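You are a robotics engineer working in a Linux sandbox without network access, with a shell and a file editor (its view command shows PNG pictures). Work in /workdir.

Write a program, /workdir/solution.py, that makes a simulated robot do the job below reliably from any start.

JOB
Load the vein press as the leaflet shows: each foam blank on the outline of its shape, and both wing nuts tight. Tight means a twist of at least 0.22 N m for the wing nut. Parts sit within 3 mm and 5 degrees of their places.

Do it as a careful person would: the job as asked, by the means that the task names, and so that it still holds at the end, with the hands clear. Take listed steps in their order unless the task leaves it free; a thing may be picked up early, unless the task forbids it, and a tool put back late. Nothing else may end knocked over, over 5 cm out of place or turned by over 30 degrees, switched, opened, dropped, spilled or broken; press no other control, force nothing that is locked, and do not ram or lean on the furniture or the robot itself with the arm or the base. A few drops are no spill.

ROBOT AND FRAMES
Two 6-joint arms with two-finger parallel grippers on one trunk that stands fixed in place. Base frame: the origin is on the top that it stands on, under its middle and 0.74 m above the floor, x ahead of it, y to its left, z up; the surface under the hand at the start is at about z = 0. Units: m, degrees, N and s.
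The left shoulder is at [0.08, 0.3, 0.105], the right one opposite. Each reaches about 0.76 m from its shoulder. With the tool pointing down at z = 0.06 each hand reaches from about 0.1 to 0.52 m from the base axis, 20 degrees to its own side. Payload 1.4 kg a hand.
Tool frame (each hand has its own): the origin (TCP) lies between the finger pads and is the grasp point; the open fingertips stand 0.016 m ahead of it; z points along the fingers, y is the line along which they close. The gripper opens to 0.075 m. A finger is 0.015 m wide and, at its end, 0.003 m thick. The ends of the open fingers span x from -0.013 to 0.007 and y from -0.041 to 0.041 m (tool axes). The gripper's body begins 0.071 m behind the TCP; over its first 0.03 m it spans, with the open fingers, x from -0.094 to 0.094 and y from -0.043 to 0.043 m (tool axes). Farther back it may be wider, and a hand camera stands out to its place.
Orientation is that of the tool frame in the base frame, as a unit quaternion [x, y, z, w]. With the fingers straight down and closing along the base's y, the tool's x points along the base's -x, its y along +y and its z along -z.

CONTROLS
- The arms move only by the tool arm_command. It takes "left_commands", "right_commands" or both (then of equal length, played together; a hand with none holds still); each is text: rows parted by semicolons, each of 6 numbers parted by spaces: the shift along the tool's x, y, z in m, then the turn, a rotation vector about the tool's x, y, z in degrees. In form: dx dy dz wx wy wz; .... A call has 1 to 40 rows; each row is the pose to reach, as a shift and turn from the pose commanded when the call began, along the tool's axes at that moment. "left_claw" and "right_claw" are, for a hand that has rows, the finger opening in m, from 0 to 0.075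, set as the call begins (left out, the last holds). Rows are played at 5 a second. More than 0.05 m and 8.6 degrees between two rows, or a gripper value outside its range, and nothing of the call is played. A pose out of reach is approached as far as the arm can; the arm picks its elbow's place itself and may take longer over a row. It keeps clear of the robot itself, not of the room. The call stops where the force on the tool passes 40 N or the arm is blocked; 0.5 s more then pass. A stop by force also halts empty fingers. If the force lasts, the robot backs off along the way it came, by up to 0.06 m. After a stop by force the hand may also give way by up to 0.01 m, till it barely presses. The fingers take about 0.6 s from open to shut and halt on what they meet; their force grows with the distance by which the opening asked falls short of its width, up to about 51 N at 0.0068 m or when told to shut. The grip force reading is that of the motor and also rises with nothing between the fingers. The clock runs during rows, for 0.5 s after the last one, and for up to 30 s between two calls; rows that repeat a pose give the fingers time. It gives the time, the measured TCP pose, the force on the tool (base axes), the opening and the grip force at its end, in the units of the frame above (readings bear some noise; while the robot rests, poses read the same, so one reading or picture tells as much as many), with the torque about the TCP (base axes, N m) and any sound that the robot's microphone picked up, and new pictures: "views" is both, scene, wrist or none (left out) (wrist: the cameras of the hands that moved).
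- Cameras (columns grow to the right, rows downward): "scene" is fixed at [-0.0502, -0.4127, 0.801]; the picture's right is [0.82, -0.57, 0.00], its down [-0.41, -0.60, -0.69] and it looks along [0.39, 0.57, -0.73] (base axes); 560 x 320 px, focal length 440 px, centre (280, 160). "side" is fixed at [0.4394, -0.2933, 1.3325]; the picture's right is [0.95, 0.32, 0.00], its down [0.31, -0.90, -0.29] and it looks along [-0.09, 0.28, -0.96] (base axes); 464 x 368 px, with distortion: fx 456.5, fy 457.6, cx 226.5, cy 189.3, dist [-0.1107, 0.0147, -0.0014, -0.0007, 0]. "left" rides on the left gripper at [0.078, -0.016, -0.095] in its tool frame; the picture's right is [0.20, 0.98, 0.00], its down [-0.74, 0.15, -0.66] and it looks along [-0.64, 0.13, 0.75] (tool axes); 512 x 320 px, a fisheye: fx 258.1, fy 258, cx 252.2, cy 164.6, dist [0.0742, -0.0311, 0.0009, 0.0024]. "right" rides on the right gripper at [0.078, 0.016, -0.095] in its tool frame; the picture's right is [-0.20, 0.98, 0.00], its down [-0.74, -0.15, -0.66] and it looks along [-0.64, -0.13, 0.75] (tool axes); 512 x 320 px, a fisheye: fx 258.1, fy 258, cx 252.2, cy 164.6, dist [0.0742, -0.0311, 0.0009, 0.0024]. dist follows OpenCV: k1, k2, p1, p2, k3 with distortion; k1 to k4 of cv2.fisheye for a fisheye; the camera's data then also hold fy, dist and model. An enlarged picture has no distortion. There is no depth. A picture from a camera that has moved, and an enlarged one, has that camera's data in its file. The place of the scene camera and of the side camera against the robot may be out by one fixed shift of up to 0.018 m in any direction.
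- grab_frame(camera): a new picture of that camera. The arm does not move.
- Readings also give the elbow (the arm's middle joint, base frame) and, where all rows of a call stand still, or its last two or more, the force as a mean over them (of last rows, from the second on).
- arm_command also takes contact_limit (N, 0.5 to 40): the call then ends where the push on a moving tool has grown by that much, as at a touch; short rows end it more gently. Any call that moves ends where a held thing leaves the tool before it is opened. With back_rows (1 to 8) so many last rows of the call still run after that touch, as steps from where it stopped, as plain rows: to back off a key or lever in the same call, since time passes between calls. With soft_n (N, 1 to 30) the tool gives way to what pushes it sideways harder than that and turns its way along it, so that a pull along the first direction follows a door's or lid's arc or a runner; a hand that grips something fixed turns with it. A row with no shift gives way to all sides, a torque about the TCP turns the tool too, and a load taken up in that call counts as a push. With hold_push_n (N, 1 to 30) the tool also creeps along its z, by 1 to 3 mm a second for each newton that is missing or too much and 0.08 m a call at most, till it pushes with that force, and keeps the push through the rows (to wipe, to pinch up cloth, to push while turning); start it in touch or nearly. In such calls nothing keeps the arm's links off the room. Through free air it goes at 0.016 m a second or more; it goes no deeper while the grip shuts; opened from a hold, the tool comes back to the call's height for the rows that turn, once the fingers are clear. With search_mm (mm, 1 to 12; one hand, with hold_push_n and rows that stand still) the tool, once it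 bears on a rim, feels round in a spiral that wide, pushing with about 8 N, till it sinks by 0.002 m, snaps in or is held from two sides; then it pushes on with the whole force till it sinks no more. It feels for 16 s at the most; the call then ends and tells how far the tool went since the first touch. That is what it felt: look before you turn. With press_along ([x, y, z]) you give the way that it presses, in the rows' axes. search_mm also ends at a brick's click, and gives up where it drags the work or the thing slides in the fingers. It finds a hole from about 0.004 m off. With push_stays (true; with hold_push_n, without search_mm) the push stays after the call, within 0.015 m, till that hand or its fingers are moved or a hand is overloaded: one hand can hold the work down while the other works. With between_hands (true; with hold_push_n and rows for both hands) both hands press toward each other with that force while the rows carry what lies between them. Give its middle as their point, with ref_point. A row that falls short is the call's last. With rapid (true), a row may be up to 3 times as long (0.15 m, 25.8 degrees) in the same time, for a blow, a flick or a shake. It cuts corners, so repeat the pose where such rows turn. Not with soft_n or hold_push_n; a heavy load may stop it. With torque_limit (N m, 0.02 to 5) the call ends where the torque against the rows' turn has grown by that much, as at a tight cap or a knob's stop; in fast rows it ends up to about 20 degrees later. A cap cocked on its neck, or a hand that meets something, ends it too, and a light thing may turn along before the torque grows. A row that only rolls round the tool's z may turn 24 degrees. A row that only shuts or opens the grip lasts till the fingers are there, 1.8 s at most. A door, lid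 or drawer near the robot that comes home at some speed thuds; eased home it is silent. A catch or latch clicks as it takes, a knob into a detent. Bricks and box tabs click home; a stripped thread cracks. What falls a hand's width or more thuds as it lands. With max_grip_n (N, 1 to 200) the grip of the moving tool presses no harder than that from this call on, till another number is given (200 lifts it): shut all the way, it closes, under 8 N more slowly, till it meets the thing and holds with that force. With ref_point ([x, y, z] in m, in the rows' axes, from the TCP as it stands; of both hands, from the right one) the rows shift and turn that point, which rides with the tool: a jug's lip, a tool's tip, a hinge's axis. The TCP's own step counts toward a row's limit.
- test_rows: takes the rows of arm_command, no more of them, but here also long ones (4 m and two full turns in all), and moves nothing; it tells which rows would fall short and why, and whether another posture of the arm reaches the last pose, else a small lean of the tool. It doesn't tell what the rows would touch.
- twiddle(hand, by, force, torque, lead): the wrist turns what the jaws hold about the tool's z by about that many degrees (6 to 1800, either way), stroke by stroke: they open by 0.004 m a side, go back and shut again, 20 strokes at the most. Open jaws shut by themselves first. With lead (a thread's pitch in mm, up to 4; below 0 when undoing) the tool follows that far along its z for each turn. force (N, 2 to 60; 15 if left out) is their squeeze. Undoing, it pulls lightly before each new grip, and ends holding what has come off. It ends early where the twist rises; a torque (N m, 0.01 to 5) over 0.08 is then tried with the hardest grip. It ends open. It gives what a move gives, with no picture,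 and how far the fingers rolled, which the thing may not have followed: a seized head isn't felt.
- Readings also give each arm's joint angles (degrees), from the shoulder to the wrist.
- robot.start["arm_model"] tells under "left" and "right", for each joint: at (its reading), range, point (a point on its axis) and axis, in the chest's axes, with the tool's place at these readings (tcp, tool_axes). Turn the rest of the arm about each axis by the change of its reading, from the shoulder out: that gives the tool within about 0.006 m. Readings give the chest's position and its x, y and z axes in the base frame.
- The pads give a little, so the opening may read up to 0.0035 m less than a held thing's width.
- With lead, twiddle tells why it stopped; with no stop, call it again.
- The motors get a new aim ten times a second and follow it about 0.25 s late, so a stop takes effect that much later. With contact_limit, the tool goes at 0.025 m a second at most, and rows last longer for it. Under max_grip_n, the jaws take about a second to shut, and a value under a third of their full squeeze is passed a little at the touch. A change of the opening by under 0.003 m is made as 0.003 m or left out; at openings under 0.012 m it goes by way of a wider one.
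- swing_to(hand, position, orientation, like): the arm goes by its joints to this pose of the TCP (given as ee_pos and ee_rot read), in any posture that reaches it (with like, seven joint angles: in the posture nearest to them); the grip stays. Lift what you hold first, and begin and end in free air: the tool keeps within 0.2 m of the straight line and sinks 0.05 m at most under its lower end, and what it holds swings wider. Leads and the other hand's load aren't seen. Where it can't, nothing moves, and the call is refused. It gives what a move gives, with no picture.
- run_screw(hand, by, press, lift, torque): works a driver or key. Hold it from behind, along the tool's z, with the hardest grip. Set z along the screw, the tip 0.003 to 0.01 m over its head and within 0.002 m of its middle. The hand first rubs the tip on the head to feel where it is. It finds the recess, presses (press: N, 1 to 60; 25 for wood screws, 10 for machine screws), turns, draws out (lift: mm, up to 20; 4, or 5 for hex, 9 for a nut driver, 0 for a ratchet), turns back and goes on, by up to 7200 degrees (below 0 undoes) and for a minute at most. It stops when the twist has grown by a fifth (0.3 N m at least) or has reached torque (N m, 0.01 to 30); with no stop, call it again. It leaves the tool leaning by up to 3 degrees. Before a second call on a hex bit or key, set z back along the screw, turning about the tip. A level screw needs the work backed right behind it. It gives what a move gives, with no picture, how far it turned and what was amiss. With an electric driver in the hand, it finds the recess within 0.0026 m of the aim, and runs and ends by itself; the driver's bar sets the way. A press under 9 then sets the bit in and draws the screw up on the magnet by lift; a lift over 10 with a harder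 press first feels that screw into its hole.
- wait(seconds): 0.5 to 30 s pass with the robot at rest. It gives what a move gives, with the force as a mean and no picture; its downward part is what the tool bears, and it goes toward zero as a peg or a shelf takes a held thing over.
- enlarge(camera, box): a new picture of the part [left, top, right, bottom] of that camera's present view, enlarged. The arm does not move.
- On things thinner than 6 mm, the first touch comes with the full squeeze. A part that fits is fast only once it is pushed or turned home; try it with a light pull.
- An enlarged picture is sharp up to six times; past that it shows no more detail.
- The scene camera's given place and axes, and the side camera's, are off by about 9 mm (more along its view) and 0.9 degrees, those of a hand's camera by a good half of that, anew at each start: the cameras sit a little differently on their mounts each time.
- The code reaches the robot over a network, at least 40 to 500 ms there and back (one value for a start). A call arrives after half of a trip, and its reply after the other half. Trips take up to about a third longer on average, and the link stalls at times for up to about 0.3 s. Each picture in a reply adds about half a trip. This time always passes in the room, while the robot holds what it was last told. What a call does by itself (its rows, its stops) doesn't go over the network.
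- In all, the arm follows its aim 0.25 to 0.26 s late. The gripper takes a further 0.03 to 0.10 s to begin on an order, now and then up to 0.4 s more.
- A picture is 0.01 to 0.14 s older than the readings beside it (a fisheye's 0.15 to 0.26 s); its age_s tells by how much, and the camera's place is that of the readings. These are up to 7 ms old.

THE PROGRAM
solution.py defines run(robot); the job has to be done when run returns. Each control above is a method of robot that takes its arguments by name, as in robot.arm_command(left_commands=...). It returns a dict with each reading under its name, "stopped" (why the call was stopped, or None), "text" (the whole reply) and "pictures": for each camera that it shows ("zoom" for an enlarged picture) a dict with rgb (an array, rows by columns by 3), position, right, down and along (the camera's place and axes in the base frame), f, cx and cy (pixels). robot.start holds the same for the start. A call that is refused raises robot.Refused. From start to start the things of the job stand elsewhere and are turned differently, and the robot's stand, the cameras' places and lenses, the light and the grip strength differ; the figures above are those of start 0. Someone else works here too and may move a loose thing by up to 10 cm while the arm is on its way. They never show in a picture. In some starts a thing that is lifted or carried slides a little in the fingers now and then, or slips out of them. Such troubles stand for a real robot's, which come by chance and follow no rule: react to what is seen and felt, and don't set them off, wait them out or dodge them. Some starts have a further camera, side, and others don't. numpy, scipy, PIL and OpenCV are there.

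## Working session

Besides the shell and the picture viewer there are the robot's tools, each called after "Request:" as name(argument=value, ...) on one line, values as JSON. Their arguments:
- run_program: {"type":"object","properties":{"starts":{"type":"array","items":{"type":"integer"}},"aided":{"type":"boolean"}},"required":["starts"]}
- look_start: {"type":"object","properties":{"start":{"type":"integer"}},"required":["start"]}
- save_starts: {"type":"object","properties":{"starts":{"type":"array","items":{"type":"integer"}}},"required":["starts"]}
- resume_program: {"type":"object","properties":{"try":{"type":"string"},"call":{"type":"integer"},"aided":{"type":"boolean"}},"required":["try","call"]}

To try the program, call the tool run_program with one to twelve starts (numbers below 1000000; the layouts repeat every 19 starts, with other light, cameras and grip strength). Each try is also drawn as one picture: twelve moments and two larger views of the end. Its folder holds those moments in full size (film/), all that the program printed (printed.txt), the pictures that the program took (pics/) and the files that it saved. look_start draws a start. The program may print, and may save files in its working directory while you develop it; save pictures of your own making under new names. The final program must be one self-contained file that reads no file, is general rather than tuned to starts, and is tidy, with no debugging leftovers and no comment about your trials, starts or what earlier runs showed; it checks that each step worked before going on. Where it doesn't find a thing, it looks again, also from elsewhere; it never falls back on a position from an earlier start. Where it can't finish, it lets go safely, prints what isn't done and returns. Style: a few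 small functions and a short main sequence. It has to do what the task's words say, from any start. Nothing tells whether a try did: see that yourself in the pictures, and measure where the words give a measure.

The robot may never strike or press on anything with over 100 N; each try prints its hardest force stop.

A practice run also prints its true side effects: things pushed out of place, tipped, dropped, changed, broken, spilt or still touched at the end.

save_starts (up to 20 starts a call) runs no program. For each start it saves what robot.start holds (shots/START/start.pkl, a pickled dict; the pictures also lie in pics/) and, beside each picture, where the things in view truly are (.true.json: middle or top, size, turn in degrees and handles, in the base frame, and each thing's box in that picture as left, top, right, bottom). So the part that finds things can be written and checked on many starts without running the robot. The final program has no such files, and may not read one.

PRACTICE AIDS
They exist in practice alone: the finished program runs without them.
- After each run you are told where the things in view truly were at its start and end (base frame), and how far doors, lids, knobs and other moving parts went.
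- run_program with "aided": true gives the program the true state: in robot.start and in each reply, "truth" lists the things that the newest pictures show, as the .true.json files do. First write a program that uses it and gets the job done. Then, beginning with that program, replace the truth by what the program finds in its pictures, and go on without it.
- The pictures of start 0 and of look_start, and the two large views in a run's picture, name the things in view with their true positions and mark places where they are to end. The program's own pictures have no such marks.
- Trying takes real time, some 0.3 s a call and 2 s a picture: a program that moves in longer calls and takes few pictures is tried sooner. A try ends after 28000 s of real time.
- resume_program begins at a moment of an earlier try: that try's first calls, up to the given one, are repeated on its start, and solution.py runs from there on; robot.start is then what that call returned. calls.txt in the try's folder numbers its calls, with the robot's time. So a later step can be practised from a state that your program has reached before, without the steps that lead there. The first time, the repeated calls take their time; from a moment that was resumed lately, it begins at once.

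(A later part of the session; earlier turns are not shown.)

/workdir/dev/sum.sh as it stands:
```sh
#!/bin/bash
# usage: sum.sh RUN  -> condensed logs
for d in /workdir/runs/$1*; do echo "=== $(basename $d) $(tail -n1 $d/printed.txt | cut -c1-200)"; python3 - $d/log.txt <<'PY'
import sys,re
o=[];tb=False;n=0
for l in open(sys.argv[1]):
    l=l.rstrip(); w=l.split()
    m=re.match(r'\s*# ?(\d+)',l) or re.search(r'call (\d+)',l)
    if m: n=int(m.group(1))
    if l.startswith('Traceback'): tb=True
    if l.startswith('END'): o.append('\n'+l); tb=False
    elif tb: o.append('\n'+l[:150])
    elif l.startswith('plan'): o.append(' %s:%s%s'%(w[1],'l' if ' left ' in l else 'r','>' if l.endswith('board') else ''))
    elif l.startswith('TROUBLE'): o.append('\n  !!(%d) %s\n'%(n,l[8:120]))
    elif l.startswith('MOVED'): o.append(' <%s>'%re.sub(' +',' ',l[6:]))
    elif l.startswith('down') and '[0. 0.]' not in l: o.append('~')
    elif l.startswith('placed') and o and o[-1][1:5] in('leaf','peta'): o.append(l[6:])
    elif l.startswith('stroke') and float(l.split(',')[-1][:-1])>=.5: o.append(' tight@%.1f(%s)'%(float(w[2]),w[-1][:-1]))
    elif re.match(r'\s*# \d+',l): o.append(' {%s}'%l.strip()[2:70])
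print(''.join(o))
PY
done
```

```bash
cd /workdir; dev/sum.sh 037
```

```text
=== 037_start23 CRASH RuntimeError: too many troubles
 teal:l leaf:l {83 arm_command stopped in row 4 (left hand): the held thing left the}
  !!(83) stopped in row 4 (left hand): the held thing left the tool; the commanded pose is now the measured one
 leaf:l
  !!(117) out of reach

  !!(125) the leaf blank is not in the hand
 leaf:l
  !!(152) out of reach

  !!(162) the leaf blank is not in the hand
 leaf:l [ 0.  -0.4  0.   0.3  0.2  0.8] cream:l petal:l {273 arm_command stopped in row 2 (left hand): the held thing left th} blue:l
  !!(334) the blue mould does not go down
 clamp:l
  !!(396) the clamp bar does not go down
 washer:l washer:l <#505 thick washer [330. 130. 89.] -> [330. 270. 89.] 65.0 0> <#505 thick washer [330. 270. 89.] -> [330. 130. 89.] 99.0 0> <#506 thick washer [330. 130. 89.] -> [330. 270. 89.] 65.0 0> <#506 thick washer [330. 270. 89.] -> [330. 130. 89.] 99.0 0> <#507 thick washer [330. 130. 89.] -> [330. 270. 89.] 65.0 0> <#507 thick washer [330. 270. 89.] -> [330. 130. 89.] 99.0 0> wing:r> <#508 thick washer [330. 130. 89.] -> [330. 270. 89.] 65.0 0> <#508 thick washer [330. 270. 89.] -> [330. 130. 89.] 99.0 0> <#509 thick washer [330. 130. 89.] -> [330. 270. 89.] 65.0 0> <#509 thick washer [330. 270. 89.] -> [330. 130. 89.] 99.0 0> <#510 thick washer [330. 130. 89.] -> [330. 270. 89.] 65.0 0> <#510 thick washer [330. 270. 89.] -> [330. 130. 89.] 99.0 0> <#511 thick washer [330. 130. 89.] -> [330. 270. 89.] 65.0 0> <#511 thick washer [330. 270. 89.] -> [330. 130. 89.] 99.0 0> <#512 thick washer [330. 130. 89.] -> [330. 270. 89.] 65.0 0> <#512 thick washer [330. 270. 89.] -> [330. 130. 89.] 99.0 0> <#513 thick washer [330. 130. 89.] -> [330. 270. 89.] 65.0 0> <#513 thick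 washer [330. 270. 89.] -> [330. 130. 89.] 99.0 0> <#514 thick washer [330. 130. 89.] -> [330. 270. 89.] 65.0 0> <#514 thick washer [330. 270. 89.] -> [330. 130. 89.] 99.0 0> <#515 thick washer [330. 130. 89.] -> [330. 270. 89.] 65.0 0> <#515 thick washer [330. 270. 89.] -> [330. 130. 89.] 99.0 0> <#516 thick washer [330. 130. 89.] -> [330. 270. 89.] 65.0 0> <#516 thick washer [330. 270. 89.] -> [330. 130. 89.] 99.0 0> <#517 thick washer [330. 130. 89.] -> [330. 270. 89.] 65.0 0> <#517 thick washer [330. 270. 89.] -> [330. 130. 89.] 99.0 0> <#518 thick washer [330. 130. 89.] -> [330. 270. 89.] 65.0 0> <#518 thick washer [330. 270. 89.] -> [330. 130. 89.] 99.0 0> <#519 thick washer [330. 130. 89.] -> [330. 270. 89.] 65.0 0> <#519 thick washer [330. 270. 89.] -> [330. 130. 89.] 99.0 0> <#520 thick washer [330. 130. 89.] -> [330. 270. 89.] 65.0 0> <#520 thick washer [330. 270. 89.] -> [330. 130. 89.] 99.0 0> <#521 thick washer [330. 130. 89.] -> [330. 270. 89.] 65.0 0> <#521 thick washer [330. 270. 89.] -> [330. 130. 89.] 99.0 0> <#522 thick washer [330. 130. 89.] -> [330. 270. 89.] 65.0 0> <#522 thick washer [330. 270. 89.] -> [330. 130. 89.] 99.0 0> <#523 thick washer [330. 130. 89.] -> [330. 270. 89.] 65.0 0> <#523 thick washer [330. 270. 89.] -> [330. 130. 89.] 99.0 0> <#524 thick washer [330. 130. 89.] -> [330. 270. 89.] 65.0 0> <#524 thick washer [330. 270. 89.] -> [330. 130. 89.] 99.0 0> <#525 thick washer [330. 130. 89.] -> [330. 270. 89.] 65.0 0> <#525 thick washer [330. 270. 89.] -> [330. 130. 89.] 99.0 0> <#526 thick washer [330. 130. 89.] -> [330. 270. 89.] 65.0 0> <#526 thick washer [330. 270. 89.] -> [330. 130. 89.] 99.0 0> <#527 thick washer [330. 130. 89.] -> [330. 270. 89.] 65.0 0> <#527 thick washer [330. 270. 89.] -> [330. 130. 89.] 99.0 0> <#528 thick washer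 [330. 130. 89.] -> [330. 270. 89.] 65.0 0> <#528 thick washer [330. 270. 89.] -> [330. 130. 89.] 99.0 0> <#529 thick washer [330. 130. 89.] -> [330. 270. 89.] 65.0 0> <#529 thick washer [330. 270. 89.] -> [330. 130. 89.] 99.0 0> <#530 thick washer [330. 130. 89.] -> [330. 270. 89.] 65.0 0> <#530 thick washer [330. 270. 89.] -> [330. 130. 89.] 99.0 0> <#531 thick washer [330. 130. 89.] -> [330. 270. 89.] 65.0 0> <#531 thick washer [330. 270. 89.] -> [330. 130. 89.] 99.0 0> <#532 thick washer [330. 130. 89.] -> [330. 270. 89.] 65.0 0> <#532 thick washer [330. 270. 89.] -> [330. 130. 89.] 99.0 0> <#533 thick washer [330. 130. 89.] -> [330. 270. 89.] 65.0 0> <#533 thick washer [330. 270. 89.] -> [330. 130. 89.] 99.0 0> <#534 thick washer [330. 130. 89.] -> [330. 270. 89.] 65.0 0> <#534 thick washer [330. 270. 89.] -> [330. 130. 89.] 99.0 0> <#535 thick washer [330. 130. 89.] -> [330. 270. 89.] 65.0 0> <#535 thick washer [330. 270. 89.] -> [330. 130. 89.] 99.0 0> <#536 thick washer [330. 130. 89.] -> [330. 270. 89.] 65.0 0> <#536 thick washer [330. 270. 89.] -> [330. 130. 89.] 99.0 0> <#536 wing nut [208. 176. 17.] -> [237. -11. 21.] 46.0 0> <#536 wing nut [237. -11. 21.] -> [208. 176. 17.] -135.0 90> <#537 thick washer [330. 130. 89.] -> [330. 270. 89.] 65.0 0> <#537 thick washer [330. 270. 89.] -> [330. 130. 89.] 99.0 0> <#537 wing nut [208. 176. 17.] -> [237. -11. 21.] 46.0 0> <#537 wing nut [237. -11. 21.] -> [208. 176. 17.] -135.0 90> <#538 thick washer [330. 130. 89.] -> [330. 270. 89.] 65.0 0> <#538 thick washer [330. 270. 89.] -> [330. 130. 89.] 99.0 0> <#538 wing nut [208. 176. 17.] -> [237. -11. 21.] 46.0 0> <#538 wing nut [237. -11. 21.] -> [208. 176. 17.] -135.0 90> wing:l <#539 thick washer [330. 130. 89.] -> [330. 270. 89.] 65.0 0> <#539 thick washer [330. 270.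 89.] -> [330. 130. 89.] 99.0 0> <#539 wing nut [208. 176. 17.] -> [237. -11. 21.] 46.0 0> <#539 wing nut [237. -11. 21.] -> [208. 176. 17.] -135.0 90> <#540 thick washer [330. 130. 89.] -> [330. 270. 89.] 65.0 0> <#540 thick washer [330. 270. 89.] -> [330. 130. 89.] 99.0 0> <#540 wing nut [208. 176. 17.] -> [237. -11. 21.] 46.0 0> <#540 wing nut [237. -11. 21.] -> [208. 176. 17.] -135.0 90> <#541 thick washer [330. 130. 89.] -> [330. 270. 89.] 65.0 0> <#541 thick washer [330. 270. 89.] -> [330. 130. 89.] 99.0 0> <#541 wing nut [208. 176. 17.] -> [237. -11. 21.] 46.0 0> <#541 wing nut [237. -11. 21.] -> [208. 176. 17.] -135.0 90> <#542 thick washer [330. 130. 89.] -> [330. 270. 89.] 65.0 0> <#542 thick washer [330. 270. 89.] -> [330. 130. 89.] 99.0 0> <#542 wing nut [208. 176. 17.] -> [237. -11. 21.] 46.0 0> <#542 wing nut [237. -11. 21.] -> [208. 176. 17.] -135.0 90> <#543 thick washer [330. 130. 89.] -> [330. 270. 89.] 65.0 0> <#543 thick washer [330. 270. 89.] -> [330. 130. 89.] 99.0 0> <#543 wing nut [208. 176. 17.] -> [237. -11. 21.] 46.0 0> <#543 wing nut [237. -11. 21.] -> [208. 176. 17.] -135.0 90> <#544 thick washer [330. 130. 89.] -> [330. 270. 89.] 65.0 0> <#544 thick washer [330. 270. 89.] -> [330. 130. 89.] 99.0 0> <#544 wing nut [208. 176. 17.] -> [237. -11. 21.] 46.0 0> <#544 wing nut [237. -11. 21.] -> [208. 176. 17.] -135.0 90> <#545 thick washer [330. 130. 89.] -> [330. 270. 89.] 65.0 0> <#545 thick washer [330. 270. 89.] -> [330. 130. 89.] 99.0 0> <#545 wing nut [208. 176. 17.] -> [237. -11. 21.] 46.0 0> <#545 wing nut [237. -11. 21.] -> [208. 176. 17.] -135.0 90> <#546 thick washer [330. 130. 89.] -> [330. 270. 89.] 65.0 0> <#546 thick washer [330. 270. 89.] -> [330. 130. 89.] 99.0 0> <#546 wing nut [208. 176. 17.] -> [237. -11. 21.] 46.0 0> <#546 wing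 nut [237. -11. 21.] -> [208. 176. 17.] -135.0 90> <#547 thick washer [330. 130. 89.] -> [330. 270. 89.] 65.0 0> <#547 thick washer [330. 270. 89.] -> [330. 130. 89.] 99.0 0> <#548 thick washer [330. 130. 89.] -> [330. 270. 89.] 65.0 0> <#548 thick washer [330. 270. 89.] -> [330. 130. 89.] 99.0 0> <#549 thick washer [330. 130. 89.] -> [330. 270. 89.] 65.0 0> <#549 thick washer [330. 270. 89.] -> [330. 130. 89.] 99.0 0> <#550 thick washer [330. 130. 89.] -> [330. 270. 89.] 65.0 0> <#550 thick washer [330. 270. 89.] -> [330. 130. 89.] 99.0 0> <#551 thick washer [330. 130. 89.] -> [330. 270. 89.] 65.0 0> <#551 thick washer [330. 270. 89.] -> [330. 130. 89.] 99.0 0> <#552 thick washer [330. 130. 89.] -> [330. 270. 89.] 65.0 0> <#552 thick washer [330. 270. 89.] -> [330. 130. 89.] 99.0 0> <#553 thick washer [330. 130. 89.] -> [330. 270. 89.] 65.0 0> <#553 thick washer [330. 270. 89.] -> [330. 130. 89.] 99.0 0> <#554 thick washer [330. 130. 89.] -> [330. 270. 89.] 65.0 0> <#554 thick washer [330. 270. 89.] -> [330. 130. 89.] 99.0 0> <#555 thick washer [330. 130. 89.] -> [330. 270. 89.] 65.0 0> <#555 thick washer [330. 270. 89.] -> [330. 130. 89.] 99.0 0> <#556 thick washer [330. 130. 89.] -> [330. 270. 89.] 65.0 0> <#556 thick washer [330. 270. 89.] -> [330. 130. 89.] 99.0 0> <#557 thick washer [330. 130. 89.] -> [330. 270. 89.] 65.0 0> <#557 thick washer [330. 270. 89.] -> [330. 130. 89.] 99.0 0> <#558 thick washer [330. 130. 89.] -> [330. 270. 89.] 65.0 0> <#558 thick washer [330. 270. 89.] -> [330. 130. 89.] 99.0 0> <#559 thick washer [330. 130. 89.] -> [330. 270. 89.] 65.0 0> <#559 thick washer [330. 270. 89.] -> [330. 130. 89.] 99.0 0> <#560 thick washer [330. 130. 89.] -> [330. 270. 89.] 65.0 0> <#560 thick washer [330. 270. 89.] -> [330. 130. 89.] 99.0 0> <#561 thick washer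 [330. 130. 89.] -> [330. 270. 89.] 65.0 0> <#561 thick washer [330. 270. 89.] -> [330. 130. 89.] 99.0 0> <#562 thick washer [330. 130. 89.] -> [330. 270. 89.] 65.0 0> <#562 thick washer [330. 270. 89.] -> [330. 130. 89.] 99.0 0> <#563 thick washer [330. 130. 89.] -> [330. 270. 89.] 65.0 0> <#563 thick washer [330. 270. 89.] -> [330. 130. 89.] 99.0 0> <#564 thick washer [330. 130. 89.] -> [330. 270. 89.] 65.0 0> <#564 thick washer [330. 270. 89.] -> [330. 130. 89.] 99.0 0> <#565 thick washer [330. 130. 89.] -> [330. 270. 89.] 65.0 0> <#565 thick washer [330. 270. 89.] -> [330. 130. 89.] 99.0 0> <#566 thick washer [330. 130. 89.] -> [330. 270. 89.] 65.0 0> <#566 thick washer [330. 270. 89.] -> [330. 130. 89.] 99.0 0> <#567 thick washer [330. 130. 89.] -> [330. 270. 89.] 65.0 0> <#567 thick washer [330. 270. 89.] -> [330. 130. 89.] 99.0 0> <#568 thick washer [330. 130. 89.] -> [330. 270. 89.] 65.0 0> <#568 thick washer [330. 270. 89.] -> [330. 130. 89.] 99.0 0> <#569 thick washer [330. 130. 89.] -> [330. 270. 89.] 65.0 0> <#569 thick washer [330. 270. 89.] -> [330. 130. 89.] 99.0 0> <#570 thick washer [330. 130. 89.] -> [330. 270. 89.] 65.0 0> <#570 thick washer [330. 270. 89.] -> [330. 130. 89.] 99.0 0> <#571 thick washer [330. 130. 89.] -> [330. 270. 89.] 65.0 0> <#571 thick washer [330. 270. 89.] -> [330. 130. 89.] 99.0 0> <#572 thick washer [330. 130. 89.] -> [330. 270. 89.] 65.0 0> <#572 thick washer [330. 270. 89.] -> [330. 130. 89.] 99.0 0> <#573 thick washer [330. 130. 89.] -> [330. 270. 89.] 65.0 0> <#573 thick washer [330. 270. 89.] -> [330. 130. 89.] 99.0 0> <#573 wing nut [208. 176. 17.] -> [330. 270. 113.] -105.0 0> <#573 wing nut [330. 270. 113.] -> [208. 176. 17.] -135.0 90> <#574 thick washer [330. 130. 89.] -> [330. 270. 89.] 65.0 0> <#574 thick washer [330.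 270. 89.] -> [330. 130. 89.] 99.0 0> <#574 wing nut [208. 176. 17.] -> [330. 270. 113.] -105.0 0> <#574 wing nut [330. 270. 113.] -> [208. 176. 17.] -135.0 90> <#575 thick washer [330. 130. 89.] -> [330. 270. 89.] 65.0 0> <#575 thick washer [330. 270. 89.] -> [330. 130. 89.] 99.0 0> <#575 wing nut [208. 176. 17.] -> [330. 270. 113.] -105.0 0> <#575 wing nut [330. 270. 113.] -> [208. 176. 17.] -135.0 90> <#576 thick washer [330. 130. 89.] -> [330. 270. 89.] 65.0 0> <#576 thick washer [330. 270. 89.] -> [330. 130. 89.] 99.0 0> <#576 wing nut [208. 176. 17.] -> [330. 270. 113.] -105.0 0> <#576 wing nut [330. 270. 113.] -> [208. 176. 17.] -135.0 90> <#577 thick washer [330. 130. 89.] -> [330. 270. 89.] 65.0 0> <#577 thick washer [330. 270. 89.] -> [330. 130. 89.] 99.0 0> <#577 wing nut [208. 176. 17.] -> [330. 270. 113.] -105.0 0> <#577 wing nut [330. 270. 113.] -> [208. 176. 17.] -135.0 90> <#578 thick washer [330. 130. 89.] -> [330. 270. 89.] 65.0 0> <#578 thick washer [330. 270. 89.] -> [330. 130. 89.] 99.0 0> <#578 wing nut [208. 176. 17.] -> [330. 270. 113.] -105.0 0> <#578 wing nut [330. 270. 113.] -> [208. 176. 17.] -135.0 90> <#579 thick washer [330. 130. 89.] -> [330. 270. 89.] 65.0 0> <#579 thick washer [330. 270. 89.] -> [330. 130. 89.] 99.0 0> <#579 wing nut [208. 176. 17.] -> [330. 270. 113.] -105.0 0> <#579 wing nut [330. 270. 113.] -> [208. 176. 17.] -135.0 90> <#580 thick washer [330. 130. 89.] -> [330. 270. 89.] 65.0 0> <#580 thick washer [330. 270. 89.] -> [330. 130. 89.] 99.0 0> <#580 wing nut [208. 176. 17.] -> [330. 270. 113.] -105.0 0> <#580 wing nut [330. 270. 113.] -> [208. 176. 17.] -135.0 90> <#581 thick washer [330. 130. 89.] -> [330. 270. 89.] 65.0 0> <#581 thick washer [330. 270. 89.] -> [330. 130. 89.] 99.0 0> <#581 wing nut [208. 176. 17.] ->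 [330. 270. 113.] -105.0 0> <#581 wing nut [330. 270. 113.] -> [208. 176. 17.] -135.0 90> <#582 thick washer [330. 130. 89.] -> [330. 270. 89.] 65.0 0> <#582 thick washer [330. 270. 89.] -> [330. 130. 89.] 99.0 0> <#582 wing nut [208. 176. 17.] -> [330. 270. 112.] 76.0 0> <#582 wing nut [330. 270. 112.] -> [208. 176. 17.] -135.0 90> <#583 thick washer [330. 130. 89.] -> [330. 270. 89.] 65.0 0> <#583 thick washer [330. 270. 89.] -> [330. 130. 89.] 99.0 0> <#583 wing nut [208. 176. 17.] -> [330. 270. 112.] 76.0 0> <#583 wing nut [330. 270. 112.] -> [208. 176. 17.] -135.0 90> <#584 thick washer [330. 130. 89.] -> [330. 270. 89.] 65.0 0> <#584 thick washer [330. 270. 89.] -> [330. 130. 89.] 99.0 0> <#584 wing nut [208. 176. 17.] -> [330. 270. 112.] 76.0 0> <#584 wing nut [330. 270. 112.] -> [208. 176. 17.] -135.0 90> <#585 thick washer [330. 130. 89.] -> [330. 270. 89.] 65.0 0> <#585 thick washer [330. 270. 89.] -> [330. 130. 89.] 99.0 0> <#585 wing nut [208. 176. 17.] -> [330. 270. 112.] 76.0 0> <#585 wing nut [330. 270. 112.] -> [208. 176. 17.] -135.0 90> <#586 thick washer [330. 130. 89.] -> [330. 270. 89.] 65.0 0> <#586 thick washer [330. 270. 89.] -> [330. 130. 89.] 99.0 0> <#586 wing nut [208. 176. 17.] -> [330. 270. 112.] 76.0 0> <#586 wing nut [330. 270. 112.] -> [208. 176. 17.] -135.0 90> <#587 thick washer [330. 130. 89.] -> [330. 270. 89.] 65.0 0> <#587 thick washer [330. 270. 89.] -> [330. 130. 89.] 99.0 0> <#587 wing nut [208. 176. 17.] -> [330. 270. 111.] -103.0 0> <#587 wing nut [330. 270. 111.] -> [208. 176. 17.] -135.0 90> <#588 thick washer [330. 130. 89.] -> [330. 270. 89.] 65.0 0> <#588 thick washer [330. 270. 89.] -> [330. 130. 89.] 99.0 0> <#588 wing nut [208. 176. 17.] -> [330. 270. 111.] -103.0 0> <#588 wing nut [330. 270. 111.] -> [208. 176. 17.] -135.0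 90> <#589 thick washer [330. 130. 89.] -> [330. 270. 89.] 65.0 0> <#589 thick washer [330. 270. 89.] -> [330. 130. 89.] 99.0 0> <#589 wing nut [208. 176. 17.] -> [330. 270. 111.] -103.0 0> <#589 wing nut [330. 270. 111.] -> [208. 176. 17.] -135.0 90> <#590 thick washer [330. 130. 89.] -> [330. 270. 89.] 65.0 0> <#590 thick washer [330. 270. 89.] -> [330. 130. 89.] 99.0 0> <#590 wing nut [208. 176. 17.] -> [330. 270. 111.] -103.0 0> <#590 wing nut [330. 270. 111.] -> [208. 176. 17.] -135.0 90> <#591 thick washer [330. 130. 89.] -> [330. 270. 89.] 65.0 0> <#591 thick washer [330. 270. 89.] -> [330. 130. 89.] 99.0 0> <#591 wing nut [208. 176. 17.] -> [330. 270. 111.] -103.0 0> <#591 wing nut [330. 270. 111.] -> [208. 176. 17.] -135.0 90> <#592 thick washer [330. 130. 89.] -> [330. 270. 89.] 65.0 0> <#592 thick washer [330. 270. 89.] -> [330. 130. 89.] 99.0 0> <#592 wing nut [208. 176. 17.] -> [330. 270. 111.] -103.0 0> <#592 wing nut [330. 270. 111.] -> [208. 176. 17.] -135.0 90> <#593 thick washer [330. 130. 89.] -> [330. 270. 89.] 65.0 0> <#593 thick washer [330. 270. 89.] -> [330. 130. 89.] 99.0 0> <#593 wing nut [208. 176. 17.] -> [330. 270. 111.] -103.0 0> <#593 wing nut [330. 270. 111.] -> [208. 176. 17.] -135.0 90> <#594 thick washer [330. 130. 89.] -> [330. 270. 89.] 65.0 0> <#594 thick washer [330. 270. 89.] -> [330. 130. 89.] 99.0 0> <#594 wing nut [208. 176. 17.] -> [330. 270. 111.] -103.0 0> <#594 wing nut [330. 270. 111.] -> [208. 176. 17.] -135.0 90> <#595 thick washer [330. 130. 89.] -> [330. 270. 89.] 65.0 0> <#595 thick washer [330. 270. 89.] -> [330. 130. 89.] 99.0 0> <#595 wing nut [208. 176. 17.] -> [330. 270. 111.] 78.0 0> <#595 wing nut [330. 270. 111.] -> [208. 176. 17.] -135.0 90> <#596 thick washer [330. 130. 89.] -> [330. 270. 89.] 65.0 0> <#596 thick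 washer [330. 270. 89.] -> [330. 130. 89.] 99.0 0> <#596 wing nut [208. 176. 17.] -> [330. 270. 111.] 78.0 0> <#596 wing nut [330. 270. 111.] -> [208. 176. 17.] -135.0 90> <#597 thick washer [330. 130. 89.] -> [330. 270. 89.] 65.0 0> <#597 thick washer [330. 270. 89.] -> [330. 130. 89.] 99.0 0> <#597 wing nut [208. 176. 17.] -> [330. 270. 111.] 78.0 0> <#597 wing nut [330. 270. 111.] -> [208. 176. 17.] -135.0 90> <#598 thick washer [330. 130. 89.] -> [330. 270. 89.] 65.0 0> <#598 thick washer [330. 270. 89.] -> [330. 130. 89.] 99.0 0> <#598 wing nut [208. 176. 17.] -> [330. 270. 111.] 78.0 0> <#598 wing nut [330. 270. 111.] -> [208. 176. 17.] -135.0 90> <#599 thick washer [330. 130. 89.] -> [330. 270. 89.] 65.0 0> <#599 thick washer [330. 270. 89.] -> [330. 130. 89.] 99.0 0> <#599 wing nut [208. 176. 17.] -> [330. 270. 111.] 78.0 0> <#599 wing nut [330. 270. 111.] -> [208. 176. 17.] -135.0 90> <#600 thick washer [330. 130. 89.] -> [330. 270. 89.] 65.0 0> <#600 thick washer [330. 270. 89.] -> [330. 130. 89.] 99.0 0> <#600 wing nut [208. 176. 17.] -> [330. 270. 110.] -101.0 0> <#600 wing nut [330. 270. 110.] -> [208. 176. 17.] -135.0 90> <#601 thick washer [330. 130. 89.] -> [330. 270. 89.] 65.0 0> <#601 thick washer [330. 270. 89.] -> [330. 130. 89.] 99.0 0> <#601 wing nut [208. 176. 17.] -> [330. 270. 110.] -101.0 0> <#601 wing nut [330. 270. 110.] -> [208. 176. 17.] -135.0 90> <#602 thick washer [330. 130. 89.] -> [330. 270. 89.] 65.0 0> <#602 thick washer [330. 270. 89.] -> [330. 130. 89.] 99.0 0> <#602 wing nut [208. 176. 17.] -> [330. 270. 110.] -101.0 0> <#602 wing nut [330. 270. 110.] -> [208. 176. 17.] -135.0 90> <#603 thick washer [330. 130. 89.] -> [330. 270. 89.] 65.0 0> <#603 thick washer [330. 270. 89.] -> [330. 130. 89.] 99.0 0> <#603 wing nut [208. 176. 17.]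 -> [330. 270. 110.] -101.0 0> <#603 wing nut [330. 270. 110.] -> [208. 176. 17.] -135.0 90> <#604 thick washer [330. 130. 89.] -> [330. 270. 89.] 65.0 0> <#604 thick washer [330. 270. 89.] -> [330. 130. 89.] 99.0 0> <#604 wing nut [208. 176. 17.] -> [330. 270. 110.] -101.0 0> <#604 wing nut [330. 270. 110.] -> [208. 176. 17.] -135.0 90> <#605 thick washer [330. 130. 89.] -> [330. 270. 89.] 65.0 0> <#605 thick washer [330. 270. 89.] -> [330. 130. 89.] 99.0 0> <#605 wing nut [208. 176. 17.] -> [330. 270. 110.] -101.0 0> <#605 wing nut [330. 270. 110.] -> [208. 176. 17.] -135.0 90> <#606 thick washer [330. 130. 89.] -> [330. 270. 89.] 65.0 0> <#606 thick washer [330. 270. 89.] -> [330. 130. 89.] 99.0 0> <#606 wing nut [208. 176. 17.] -> [330. 270. 110.] -101.0 0> <#606 wing nut [330. 270. 110.] -> [208. 176. 17.] -135.0 90> <#607 thick washer [330. 130. 89.] -> [330. 270. 89.] 65.0 0> <#607 thick washer [330. 270. 89.] -> [330. 130. 89.] 99.0 0> <#607 wing nut [208. 176. 17.] -> [330. 270. 110.] -101.0 0> <#607 wing nut [330. 270. 110.] -> [208. 176. 17.] -135.0 90> <#608 thick washer [330. 130. 89.] -> [330. 270. 89.] 65.0 0> <#608 thick washer [330. 270. 89.] -> [330. 130. 89.] 99.0 0> <#608 wing nut [208. 176. 17.] -> [330. 270. 110.] 80.0 0> <#608 wing nut [330. 270. 110.] -> [208. 176. 17.] -135.0 90> <#609 thick washer [330. 130. 89.] -> [330. 270. 89.] 65.0 0> <#609 thick washer [330. 270. 89.] -> [330. 130. 89.] 99.0 0> <#609 wing nut [208. 176. 17.] -> [330. 270. 110.] 80.0 0> <#609 wing nut [330. 270. 110.] -> [208. 176. 17.] -135.0 90> <#610 thick washer [330. 130. 89.] -> [330. 270. 89.] 65.0 0> <#610 thick washer [330. 270. 89.] -> [330. 130. 89.] 99.0 0> <#610 wing nut [208. 176. 17.] -> [330. 270. 110.] 80.0 0> <#610 wing nut [330. 270. 110.] -> [208. 176. 17.]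 -135.0 90> <#611 thick washer [330. 130. 89.] -> [330. 270. 89.] 65.0 0> <#611 thick washer [330. 270. 89.] -> [330. 130. 89.] 99.0 0> <#611 wing nut [208. 176. 17.] -> [330. 270. 110.] 80.0 0> <#611 wing nut [330. 270. 110.] -> [208. 176. 17.] -135.0 90> <#612 thick washer [330. 130. 89.] -> [330. 270. 89.] 65.0 0> <#612 thick washer [330. 270. 89.] -> [330. 130. 89.] 99.0 0> <#612 wing nut [208. 176. 17.] -> [330. 270. 110.] 80.0 0> <#612 wing nut [330. 270. 110.] -> [208. 176. 17.] -135.0 90> <#613 thick washer [330. 130. 89.] -> [330. 270. 89.] 65.0 0> <#613 thick washer [330. 270. 89.] -> [330. 130. 89.] 99.0 0> <#613 wing nut [208. 176. 17.] -> [330. 270. 109.] -99.0 0> <#613 wing nut [330. 270. 109.] -> [208. 176. 17.] -135.0 90> <#614 thick washer [330. 130. 89.] -> [330. 270. 89.] 65.0 0> <#614 thick washer [330. 270. 89.] -> [330. 130. 89.] 99.0 0> <#614 wing nut [208. 176. 17.] -> [330. 270. 109.] -99.0 0> <#614 wing nut [330. 270. 109.] -> [208. 176. 17.] -135.0 90> <#615 thick washer [330. 130. 89.] -> [330. 270. 89.] 65.0 0> <#615 thick washer [330. 270. 89.] -> [330. 130. 89.] 99.0 0> <#615 wing nut [208. 176. 17.] -> [330. 270. 109.] -99.0 0> <#615 wing nut [330. 270. 109.] -> [208. 176. 17.] -135.0 90> <#616 thick washer [330. 130. 89.] -> [330. 270. 89.] 65.0 0> <#616 thick washer [330. 270. 89.] -> [330. 130. 89.] 99.0 0> <#616 wing nut [208. 176. 17.] -> [330. 270. 109.] -99.0 0> <#616 wing nut [330. 270. 109.] -> [208. 176. 17.] -135.0 90> <#617 thick washer [330. 130. 89.] -> [330. 270. 89.] 65.0 0> <#617 thick washer [330. 270. 89.] -> [330. 130. 89.] 99.0 0> <#617 wing nut [208. 176. 17.] -> [330. 270. 109.] -99.0 0> <#617 wing nut [330. 270. 109.] -> [208. 176. 17.] -135.0 90> <#618 thick washer [330. 130. 89.] -> [330. 270. 89.] 65.0 0> <#618 thick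 washer [330. 270. 89.] -> [330. 130. 89.] 99.0 0> <#618 wing nut [208. 176. 17.] -> [330. 270. 109.] -99.0 0> <#618 wing nut [330. 270. 109.] -> [208. 176. 17.] -135.0 90> <#619 thick washer [330. 130. 89.] -> [330. 270. 89.] 65.0 0> <#619 thick washer [330. 270. 89.] -> [330. 130. 89.] 99.0 0> <#619 wing nut [208. 176. 17.] -> [330. 270. 109.] -99.0 0> <#619 wing nut [330. 270. 109.] -> [208. 176. 17.] -135.0 90> <#620 thick washer [330. 130. 89.] -> [330. 270. 89.] 65.0 0> <#620 thick washer [330. 270. 89.] -> [330. 130. 89.] 99.0 0> <#620 wing nut [208. 176. 17.] -> [330. 270. 109.] -99.0 0> <#620 wing nut [330. 270. 109.] -> [208. 176. 17.] -135.0 90> <#621 thick washer [330. 130. 89.] -> [330. 270. 89.] 65.0 0> <#621 thick washer [330. 270. 89.] -> [330. 130. 89.] 99.0 0> <#621 wing nut [208. 176. 17.] -> [330. 270. 108.] 82.0 0> <#621 wing nut [330. 270. 108.] -> [208. 176. 17.] -135.0 90> <#622 thick washer [330. 130. 89.] -> [330. 270. 89.] 65.0 0> <#622 thick washer [330. 270. 89.] -> [330. 130. 89.] 99.0 0> <#622 wing nut [208. 176. 17.] -> [330. 270. 108.] 82.0 0> <#622 wing nut [330. 270. 108.] -> [208. 176. 17.] -135.0 90> <#623 thick washer [330. 130. 89.] -> [330. 270. 89.] 65.0 0> <#623 thick washer [330. 270. 89.] -> [330. 130. 89.] 99.0 0> <#623 wing nut [208. 176. 17.] -> [330. 270. 108.] 82.0 0> <#623 wing nut [330. 270. 108.] -> [208. 176. 17.] -135.0 90> <#624 thick washer [330. 130. 89.] -> [330. 270. 89.] 65.0 0> <#624 thick washer [330. 270. 89.] -> [330. 130. 89.] 99.0 0> <#624 wing nut [208. 176. 17.] -> [330. 270. 108.] 82.0 0> <#624 wing nut [330. 270. 108.] -> [208. 176. 17.] -135.0 90> <#625 thick washer [330. 130. 89.] -> [330. 270. 89.] 65.0 0> <#625 thick washer [330. 270. 89.] -> [330. 130. 89.] 99.0 0> <#625 wing nut [208. 176. 17.] ->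 [330. 270. 108.] 82.0 0> <#625 wing nut [330. 270. 108.] -> [208. 176. 17.] -135.0 90> <#626 thick washer [330. 130. 89.] -> [330. 270. 89.] 65.0 0> <#626 thick washer [330. 270. 89.] -> [330. 130. 89.] 99.0 0> <#626 wing nut [208. 176. 17.] -> [330. 270. 108.] -97.0 0> <#626 wing nut [330. 270. 108.] -> [208. 176. 17.] -135.0 90> <#627 thick washer [330. 130. 89.] -> [330. 270. 89.] 65.0 0> <#627 thick washer [330. 270. 89.] -> [330. 130. 89.] 99.0 0> <#627 wing nut [208. 176. 17.] -> [330. 270. 108.] -97.0 0> <#627 wing nut [330. 270. 108.] -> [208. 176. 17.] -135.0 90> <#628 thick washer [330. 130. 89.] -> [330. 270. 89.] 65.0 0> <#628 thick washer [330. 270. 89.] -> [330. 130. 89.] 99.0 0> <#628 wing nut [208. 176. 17.] -> [330. 270. 108.] -97.0 0> <#628 wing nut [330. 270. 108.] -> [208. 176. 17.] -135.0 90> <#629 thick washer [330. 130. 89.] -> [330. 270. 89.] 65.0 0> <#629 thick washer [330. 270. 89.] -> [330. 130. 89.] 99.0 0> <#629 wing nut [208. 176. 17.] -> [330. 270. 108.] -97.0 0> <#629 wing nut [330. 270. 108.] -> [208. 176. 17.] -135.0 90> <#630 thick washer [330. 130. 89.] -> [330. 270. 89.] 65.0 0> <#630 thick washer [330. 270. 89.] -> [330. 130. 89.] 99.0 0> <#630 wing nut [208. 176. 17.] -> [330. 270. 108.] -97.0 0> <#630 wing nut [330. 270. 108.] -> [208. 176. 17.] -135.0 90> <#631 thick washer [330. 130. 89.] -> [330. 270. 89.] 65.0 0> <#631 thick washer [330. 270. 89.] -> [330. 130. 89.] 99.0 0> <#631 wing nut [208. 176. 17.] -> [330. 270. 108.] -97.0 0> <#631 wing nut [330. 270. 108.] -> [208. 176. 17.] -135.0 90> <#632 thick washer [330. 130. 89.] -> [330. 270. 89.] 65.0 0> <#632 thick washer [330. 270. 89.] -> [330. 130. 89.] 99.0 0> <#632 wing nut [208. 176. 17.] -> [330. 270. 108.] -97.0 0> <#632 wing nut [330. 270. 108.] -> [208. 176. 17.] -135.0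 90> <#633 thick washer [330. 130. 89.] -> [330. 270. 89.] 65.0 0> <#633 thick washer [330. 270. 89.] -> [330. 130. 89.] 99.0 0> <#633 wing nut [208. 176. 17.] -> [330. 270. 108.] -97.0 0> <#633 wing nut [330. 270. 108.] -> [208. 176. 17.] -135.0 90> <#634 thick washer [330. 130. 89.] -> [330. 270. 89.] 65.0 0> <#634 thick washer [330. 270. 89.] -> [330. 130. 89.] 99.0 0> <#634 wing nut [208. 176. 17.] -> [330. 270. 107.] 84.0 0> <#634 wing nut [330. 270. 107.] -> [208. 176. 17.] -135.0 90> <#635 thick washer [330. 130. 89.] -> [330. 270. 89.] 65.0 0> <#635 thick washer [330. 270. 89.] -> [330. 130. 89.] 99.0 0> <#635 wing nut [208. 176. 17.] -> [330. 270. 107.] 84.0 0> <#635 wing nut [330. 270. 107.] -> [208. 176. 17.] -135.0 90> <#636 thick washer [330. 130. 89.] -> [330. 270. 89.] 65.0 0> <#636 thick washer [330. 270. 89.] -> [330. 130. 89.] 99.0 0> <#636 wing nut [208. 176. 17.] -> [330. 270. 107.] 84.0 0> <#636 wing nut [330. 270. 107.] -> [208. 176. 17.] -135.0 90> <#637 thick washer [330. 130. 89.] -> [330. 270. 89.] 65.0 0> <#637 thick washer [330. 270. 89.] -> [330. 130. 89.] 99.0 0> <#637 wing nut [208. 176. 17.] -> [330. 270. 107.] 84.0 0> <#637 wing nut [330. 270. 107.] -> [208. 176. 17.] -135.0 90> <#638 thick washer [330. 130. 89.] -> [330. 270. 89.] 65.0 0> <#638 thick washer [330. 270. 89.] -> [330. 130. 89.] 99.0 0> <#638 wing nut [208. 176. 17.] -> [330. 270. 107.] 84.0 0> <#638 wing nut [330. 270. 107.] -> [208. 176. 17.] -135.0 90> <#639 thick washer [330. 130. 89.] -> [330. 270. 89.] 65.0 0> <#639 thick washer [330. 270. 89.] -> [330. 130. 89.] 99.0 0> <#639 wing nut [208. 176. 17.] -> [330. 270. 106.] -94.0 0> <#639 wing nut [330. 270. 106.] -> [208. 176. 17.] -135.0 90> <#640 thick washer [330. 130. 89.] -> [330. 270. 89.] 65.0 0> <#640 thick washer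 [330. 270. 89.] -> [330. 130. 89.] 99.0 0> <#640 wing nut [208. 176. 17.] -> [330. 270. 106.] -94.0 0> <#640 wing nut [330. 270. 106.] -> [208. 176. 17.] -135.0 90> <#641 thick washer [330. 130. 89.] -> [330. 270. 89.] 65.0 0> <#641 thick washer [330. 270. 89.] -> [330. 130. 89.] 99.0 0> <#641 wing nut [208. 176. 17.] -> [330. 270. 106.] -94.0 0> <#641 wing nut [330. 270. 106.] -> [208. 176. 17.] -135.0 90> <#642 thick washer [330. 130. 89.] -> [330. 270. 89.] 65.0 0> <#642 thick washer [330. 270. 89.] -> [330. 130. 89.] 99.0 0> <#642 wing nut [208. 176. 17.] -> [330. 270. 106.] -94.0 0> <#642 wing nut [330. 270. 106.] -> [208. 176. 17.] -135.0 90> <#643 thick washer [330. 130. 89.] -> [330. 270. 89.] 65.0 0> <#643 thick washer [330. 270. 89.] -> [330. 130. 89.] 99.0 0> <#643 wing nut [208. 176. 17.] -> [330. 270. 106.] -94.0 0> <#643 wing nut [330. 270. 106.] -> [208. 176. 17.] -135.0 90> <#644 thick washer [330. 130. 89.] -> [330. 270. 89.] 65.0 0> <#644 thick washer [330. 270. 89.] -> [330. 130. 89.] 99.0 0> <#644 wing nut [208. 176. 17.] -> [330. 270. 106.] -94.0 0> <#644 wing nut [330. 270. 106.] -> [208. 176. 17.] -135.0 90> <#645 thick washer [330. 130. 89.] -> [330. 270. 89.] 65.0 0> <#645 thick washer [330. 270. 89.] -> [330. 130. 89.] 99.0 0> <#645 wing nut [208. 176. 17.] -> [330. 270. 106.] -94.0 0> <#645 wing nut [330. 270. 106.] -> [208. 176. 17.] -135.0 90> <#646 thick washer [330. 130. 89.] -> [330. 270. 89.] 65.0 0> <#646 thick washer [330. 270. 89.] -> [330. 130. 89.] 99.0 0> <#646 wing nut [208. 176. 17.] -> [330. 270. 106.] -94.0 0> <#646 wing nut [330. 270. 106.] -> [208. 176. 17.] -135.0 90> <#647 thick washer [330. 130. 89.] -> [330. 270. 89.] 65.0 0> <#647 thick washer [330. 270. 89.] -> [330. 130. 89.] 99.0 0> <#647 wing nut [208. 176. 17.] -> [330.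 270. 106.] 163.0 0> <#647 wing nut [330. 270. 106.] -> [208. 176. 17.] -135.0 90> <#648 thick washer [330. 130. 89.] -> [330. 270. 89.] 65.0 0> <#648 thick washer [330. 270. 89.] -> [330. 130. 89.] 99.0 0> <#648 wing nut [208. 176. 17.] -> [330. 270. 106.] 163.0 0> <#648 wing nut [330. 270. 106.] -> [208. 176. 17.] -135.0 90> wing:l> <#649 thick washer [330. 130. 89.] -> [330. 270. 89.] 65.0 0> <#649 thick washer [330. 270. 89.] -> [330. 130. 89.] 99.0 0> <#649 wing nut [208. 176. 17.] -> [330. 270. 106.] 163.0 0> <#649 wing nut [330. 270. 106.] -> [208. 176. 17.] -135.0 90>
< truncated lines 18-57 >
...t, on_posts(scene, 92.3, free_posts(scene, scene.nuts), range(0, 360, 10)))
    ~~~~~^^^^^^^^^^^^^^^^^^^^^^^^^^^^^^^^^^^^^^^^^^^^^^^^^^^^^^^^^^^^^^^^^^^^^^^^^^^^^^^^^^^^^
  File "/workdir/src/j_job.py", line 252, in bring
    recover(scene, trouble)
    ~~~~~~~^^^^^^^^^^^^^^^^
  File "/workdir/src/j_job.py", line 221, in recover
    say("TROUBLE", trouble)
    ~~~^^^^^^^^^^^^^^^^^^^^
  File "/workdir/dev/harness.py", line 12, in say
    if NT[0]>12: raise RuntimeError('too many troubles')
                 ^^^^^^^^^^^^^^^^^^^^^^^^^^^^^^^^^^^^^^^
RuntimeError: too many troubles

END calls 715 t 1630.1 real 877
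```

```bash
cd /workdir; ls; ls src dev runs | head -120; wc -l src/*.py dev/harness.py; cat dev/sum.sh; cat dev/ed.py
```

```text
dev
pics
runs
shots
solution.py
src
start0
dev:
__pycache__
cal0.py
col1.py
col2.py
d1.py
d2.py
ed.py
err1.py
fing.py
fr1.py
geo1.py
geo2.py
harness.py
hnd.py
kin.py
lib.py
mont.py
off1.py
off2.py
off3.py
off4.py
off5.py
off6.py
outl.py
pegs.py
plans.py
reach.py
rig.py
shp.py
sum.sh
t1.py
t2.py
t3.py
vis.py
why.py

runs:
002_start0
003_start0
004_start0
004_start9
005_start0
006_start0
007_start0
008_start9
009_start0
010_start0
010_start12
010_start13
010_start18
010_start21
010_start24
010_start29
010_start3
010_start7
010_start9
011_start21
012_start21
013_start19
014_start19
015_start19
016_start19
017_start19
018_start19
019_start19
020_start19
021_start19
022_start19
023_start19
024_start19
025_start19
026_start19
027_start19
028_start19
029_start19
030_start19
031_start19
032_start19
033_start19
034_start19
035_start20
035_start22
035_start23
035_start25
036_start20
036_start22
036_start23
036_start25
037_start23

src:
a_geom.py
b_parts.py
c_see.py
d_belief.py
e_chain.py
f_arm.py
g_scene.py
h_move.py
i_hold.py
j_job.py
k_nuts.py
l_main.py
  147 src/a_geom.py
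   72 src/b_parts.py
  149 src/c_see.py
   72 src/d_belief.py
   58 src/e_chain.py
  171 src/f_arm.py
  267 src/g_scene.py
  208 src/h_move.py
  178 src/i_hold.py
  253 src/j_job.py
  119 src/k_nuts.py
   78 src/l_main.py
  117 dev/harness.py
 1889 total
#!/bin/bash
# usage: sum.sh RUN  -> condensed logs
for d in /workdir/runs/$1*; do echo "=== $(basename $d) $(tail -n1 $d/printed.txt | cut -c1-200)"; python3 - $d/log.txt <<'PY'
import sys,re
o=[];tb=False;n=0
for l in open(sys.argv[1]):
    l=l.rstrip(); w=l.split()
    m=re.match(r'\s*# ?(\d+)',l) or re.search(r'call (\d+)',l)
    if m: n=int(m.group(1))
    if l.startswith('Traceback'): tb=True
    if l.startswith('END'): o.append('\n'+l); tb=False
    elif tb: o.append('\n'+l[:150])
    elif l.startswith('plan'): o.append(' %s:%s%s'%(w[1],'l' if ' left ' in l else 'r','>' if l.endswith('board') else ''))
    elif l.startswith('TROUBLE'): o.append('\n  !!(%d) %s\n'%(n,l[8:120]))
    elif l.startswith('MOVED'): o.append(' <%s>'%re.sub(' +',' ',l[6:]))
    elif l.startswith('down') and '[0. 0.]' not in l: o.append('~')
    elif l.startswith('placed') and o and o[-1][1:5] in('leaf','peta'): o.append(l[6:])
    elif l.startswith('stroke') and float(l.split(',')[-1][:-1])>=.5: o.append(' tight@%.1f(%s)'%(float(w[2]),w[-1][:-1]))
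    elif re.match(r'\s*# \d+',l): o.append(' {%s}'%l.strip()[2:70])
print(''.join(o))
PY
done
import glob,re
def sub(a,b):
    fs=[f for f in glob.glob('/workdir/src/*.py') if a in open(f).read()]
    assert len(fs)==1,(a,fs); s=open(fs[0]).read(); assert s.count(a)==1,(a,s.count(a)); open(fs[0],'w').write(s.replace(a,b))
def fn(name,new,indent=''):
    """replace a whole function"""
    pat=re.compile(r'^%sdef %s\(.*?(?=^%s(?:def |class |@)|^# ---|^\S|\Z)'%(indent,name,indent),re.S|re.M) if indent else re.compile(r'^def %s\(.*?\n(?=\S|\Z)'%name,re.S|re.M)
    fs=[f for f in glob.glob('/workdir/src/*.py') if re.search(r'^%sdef %s\('%(indent,name),open(f).read(),re.M)]
    assert len(fs)==1,(name,fs); s=open(fs[0]).read(); m=pat.search(s); old=m.group(0)
    tail=old[len(old.rstrip('\n')):]
    open(fs[0],'w').write(s[:m.start()]+(new.strip('\n')+tail if new.strip() else '')+s[m.end():])
```

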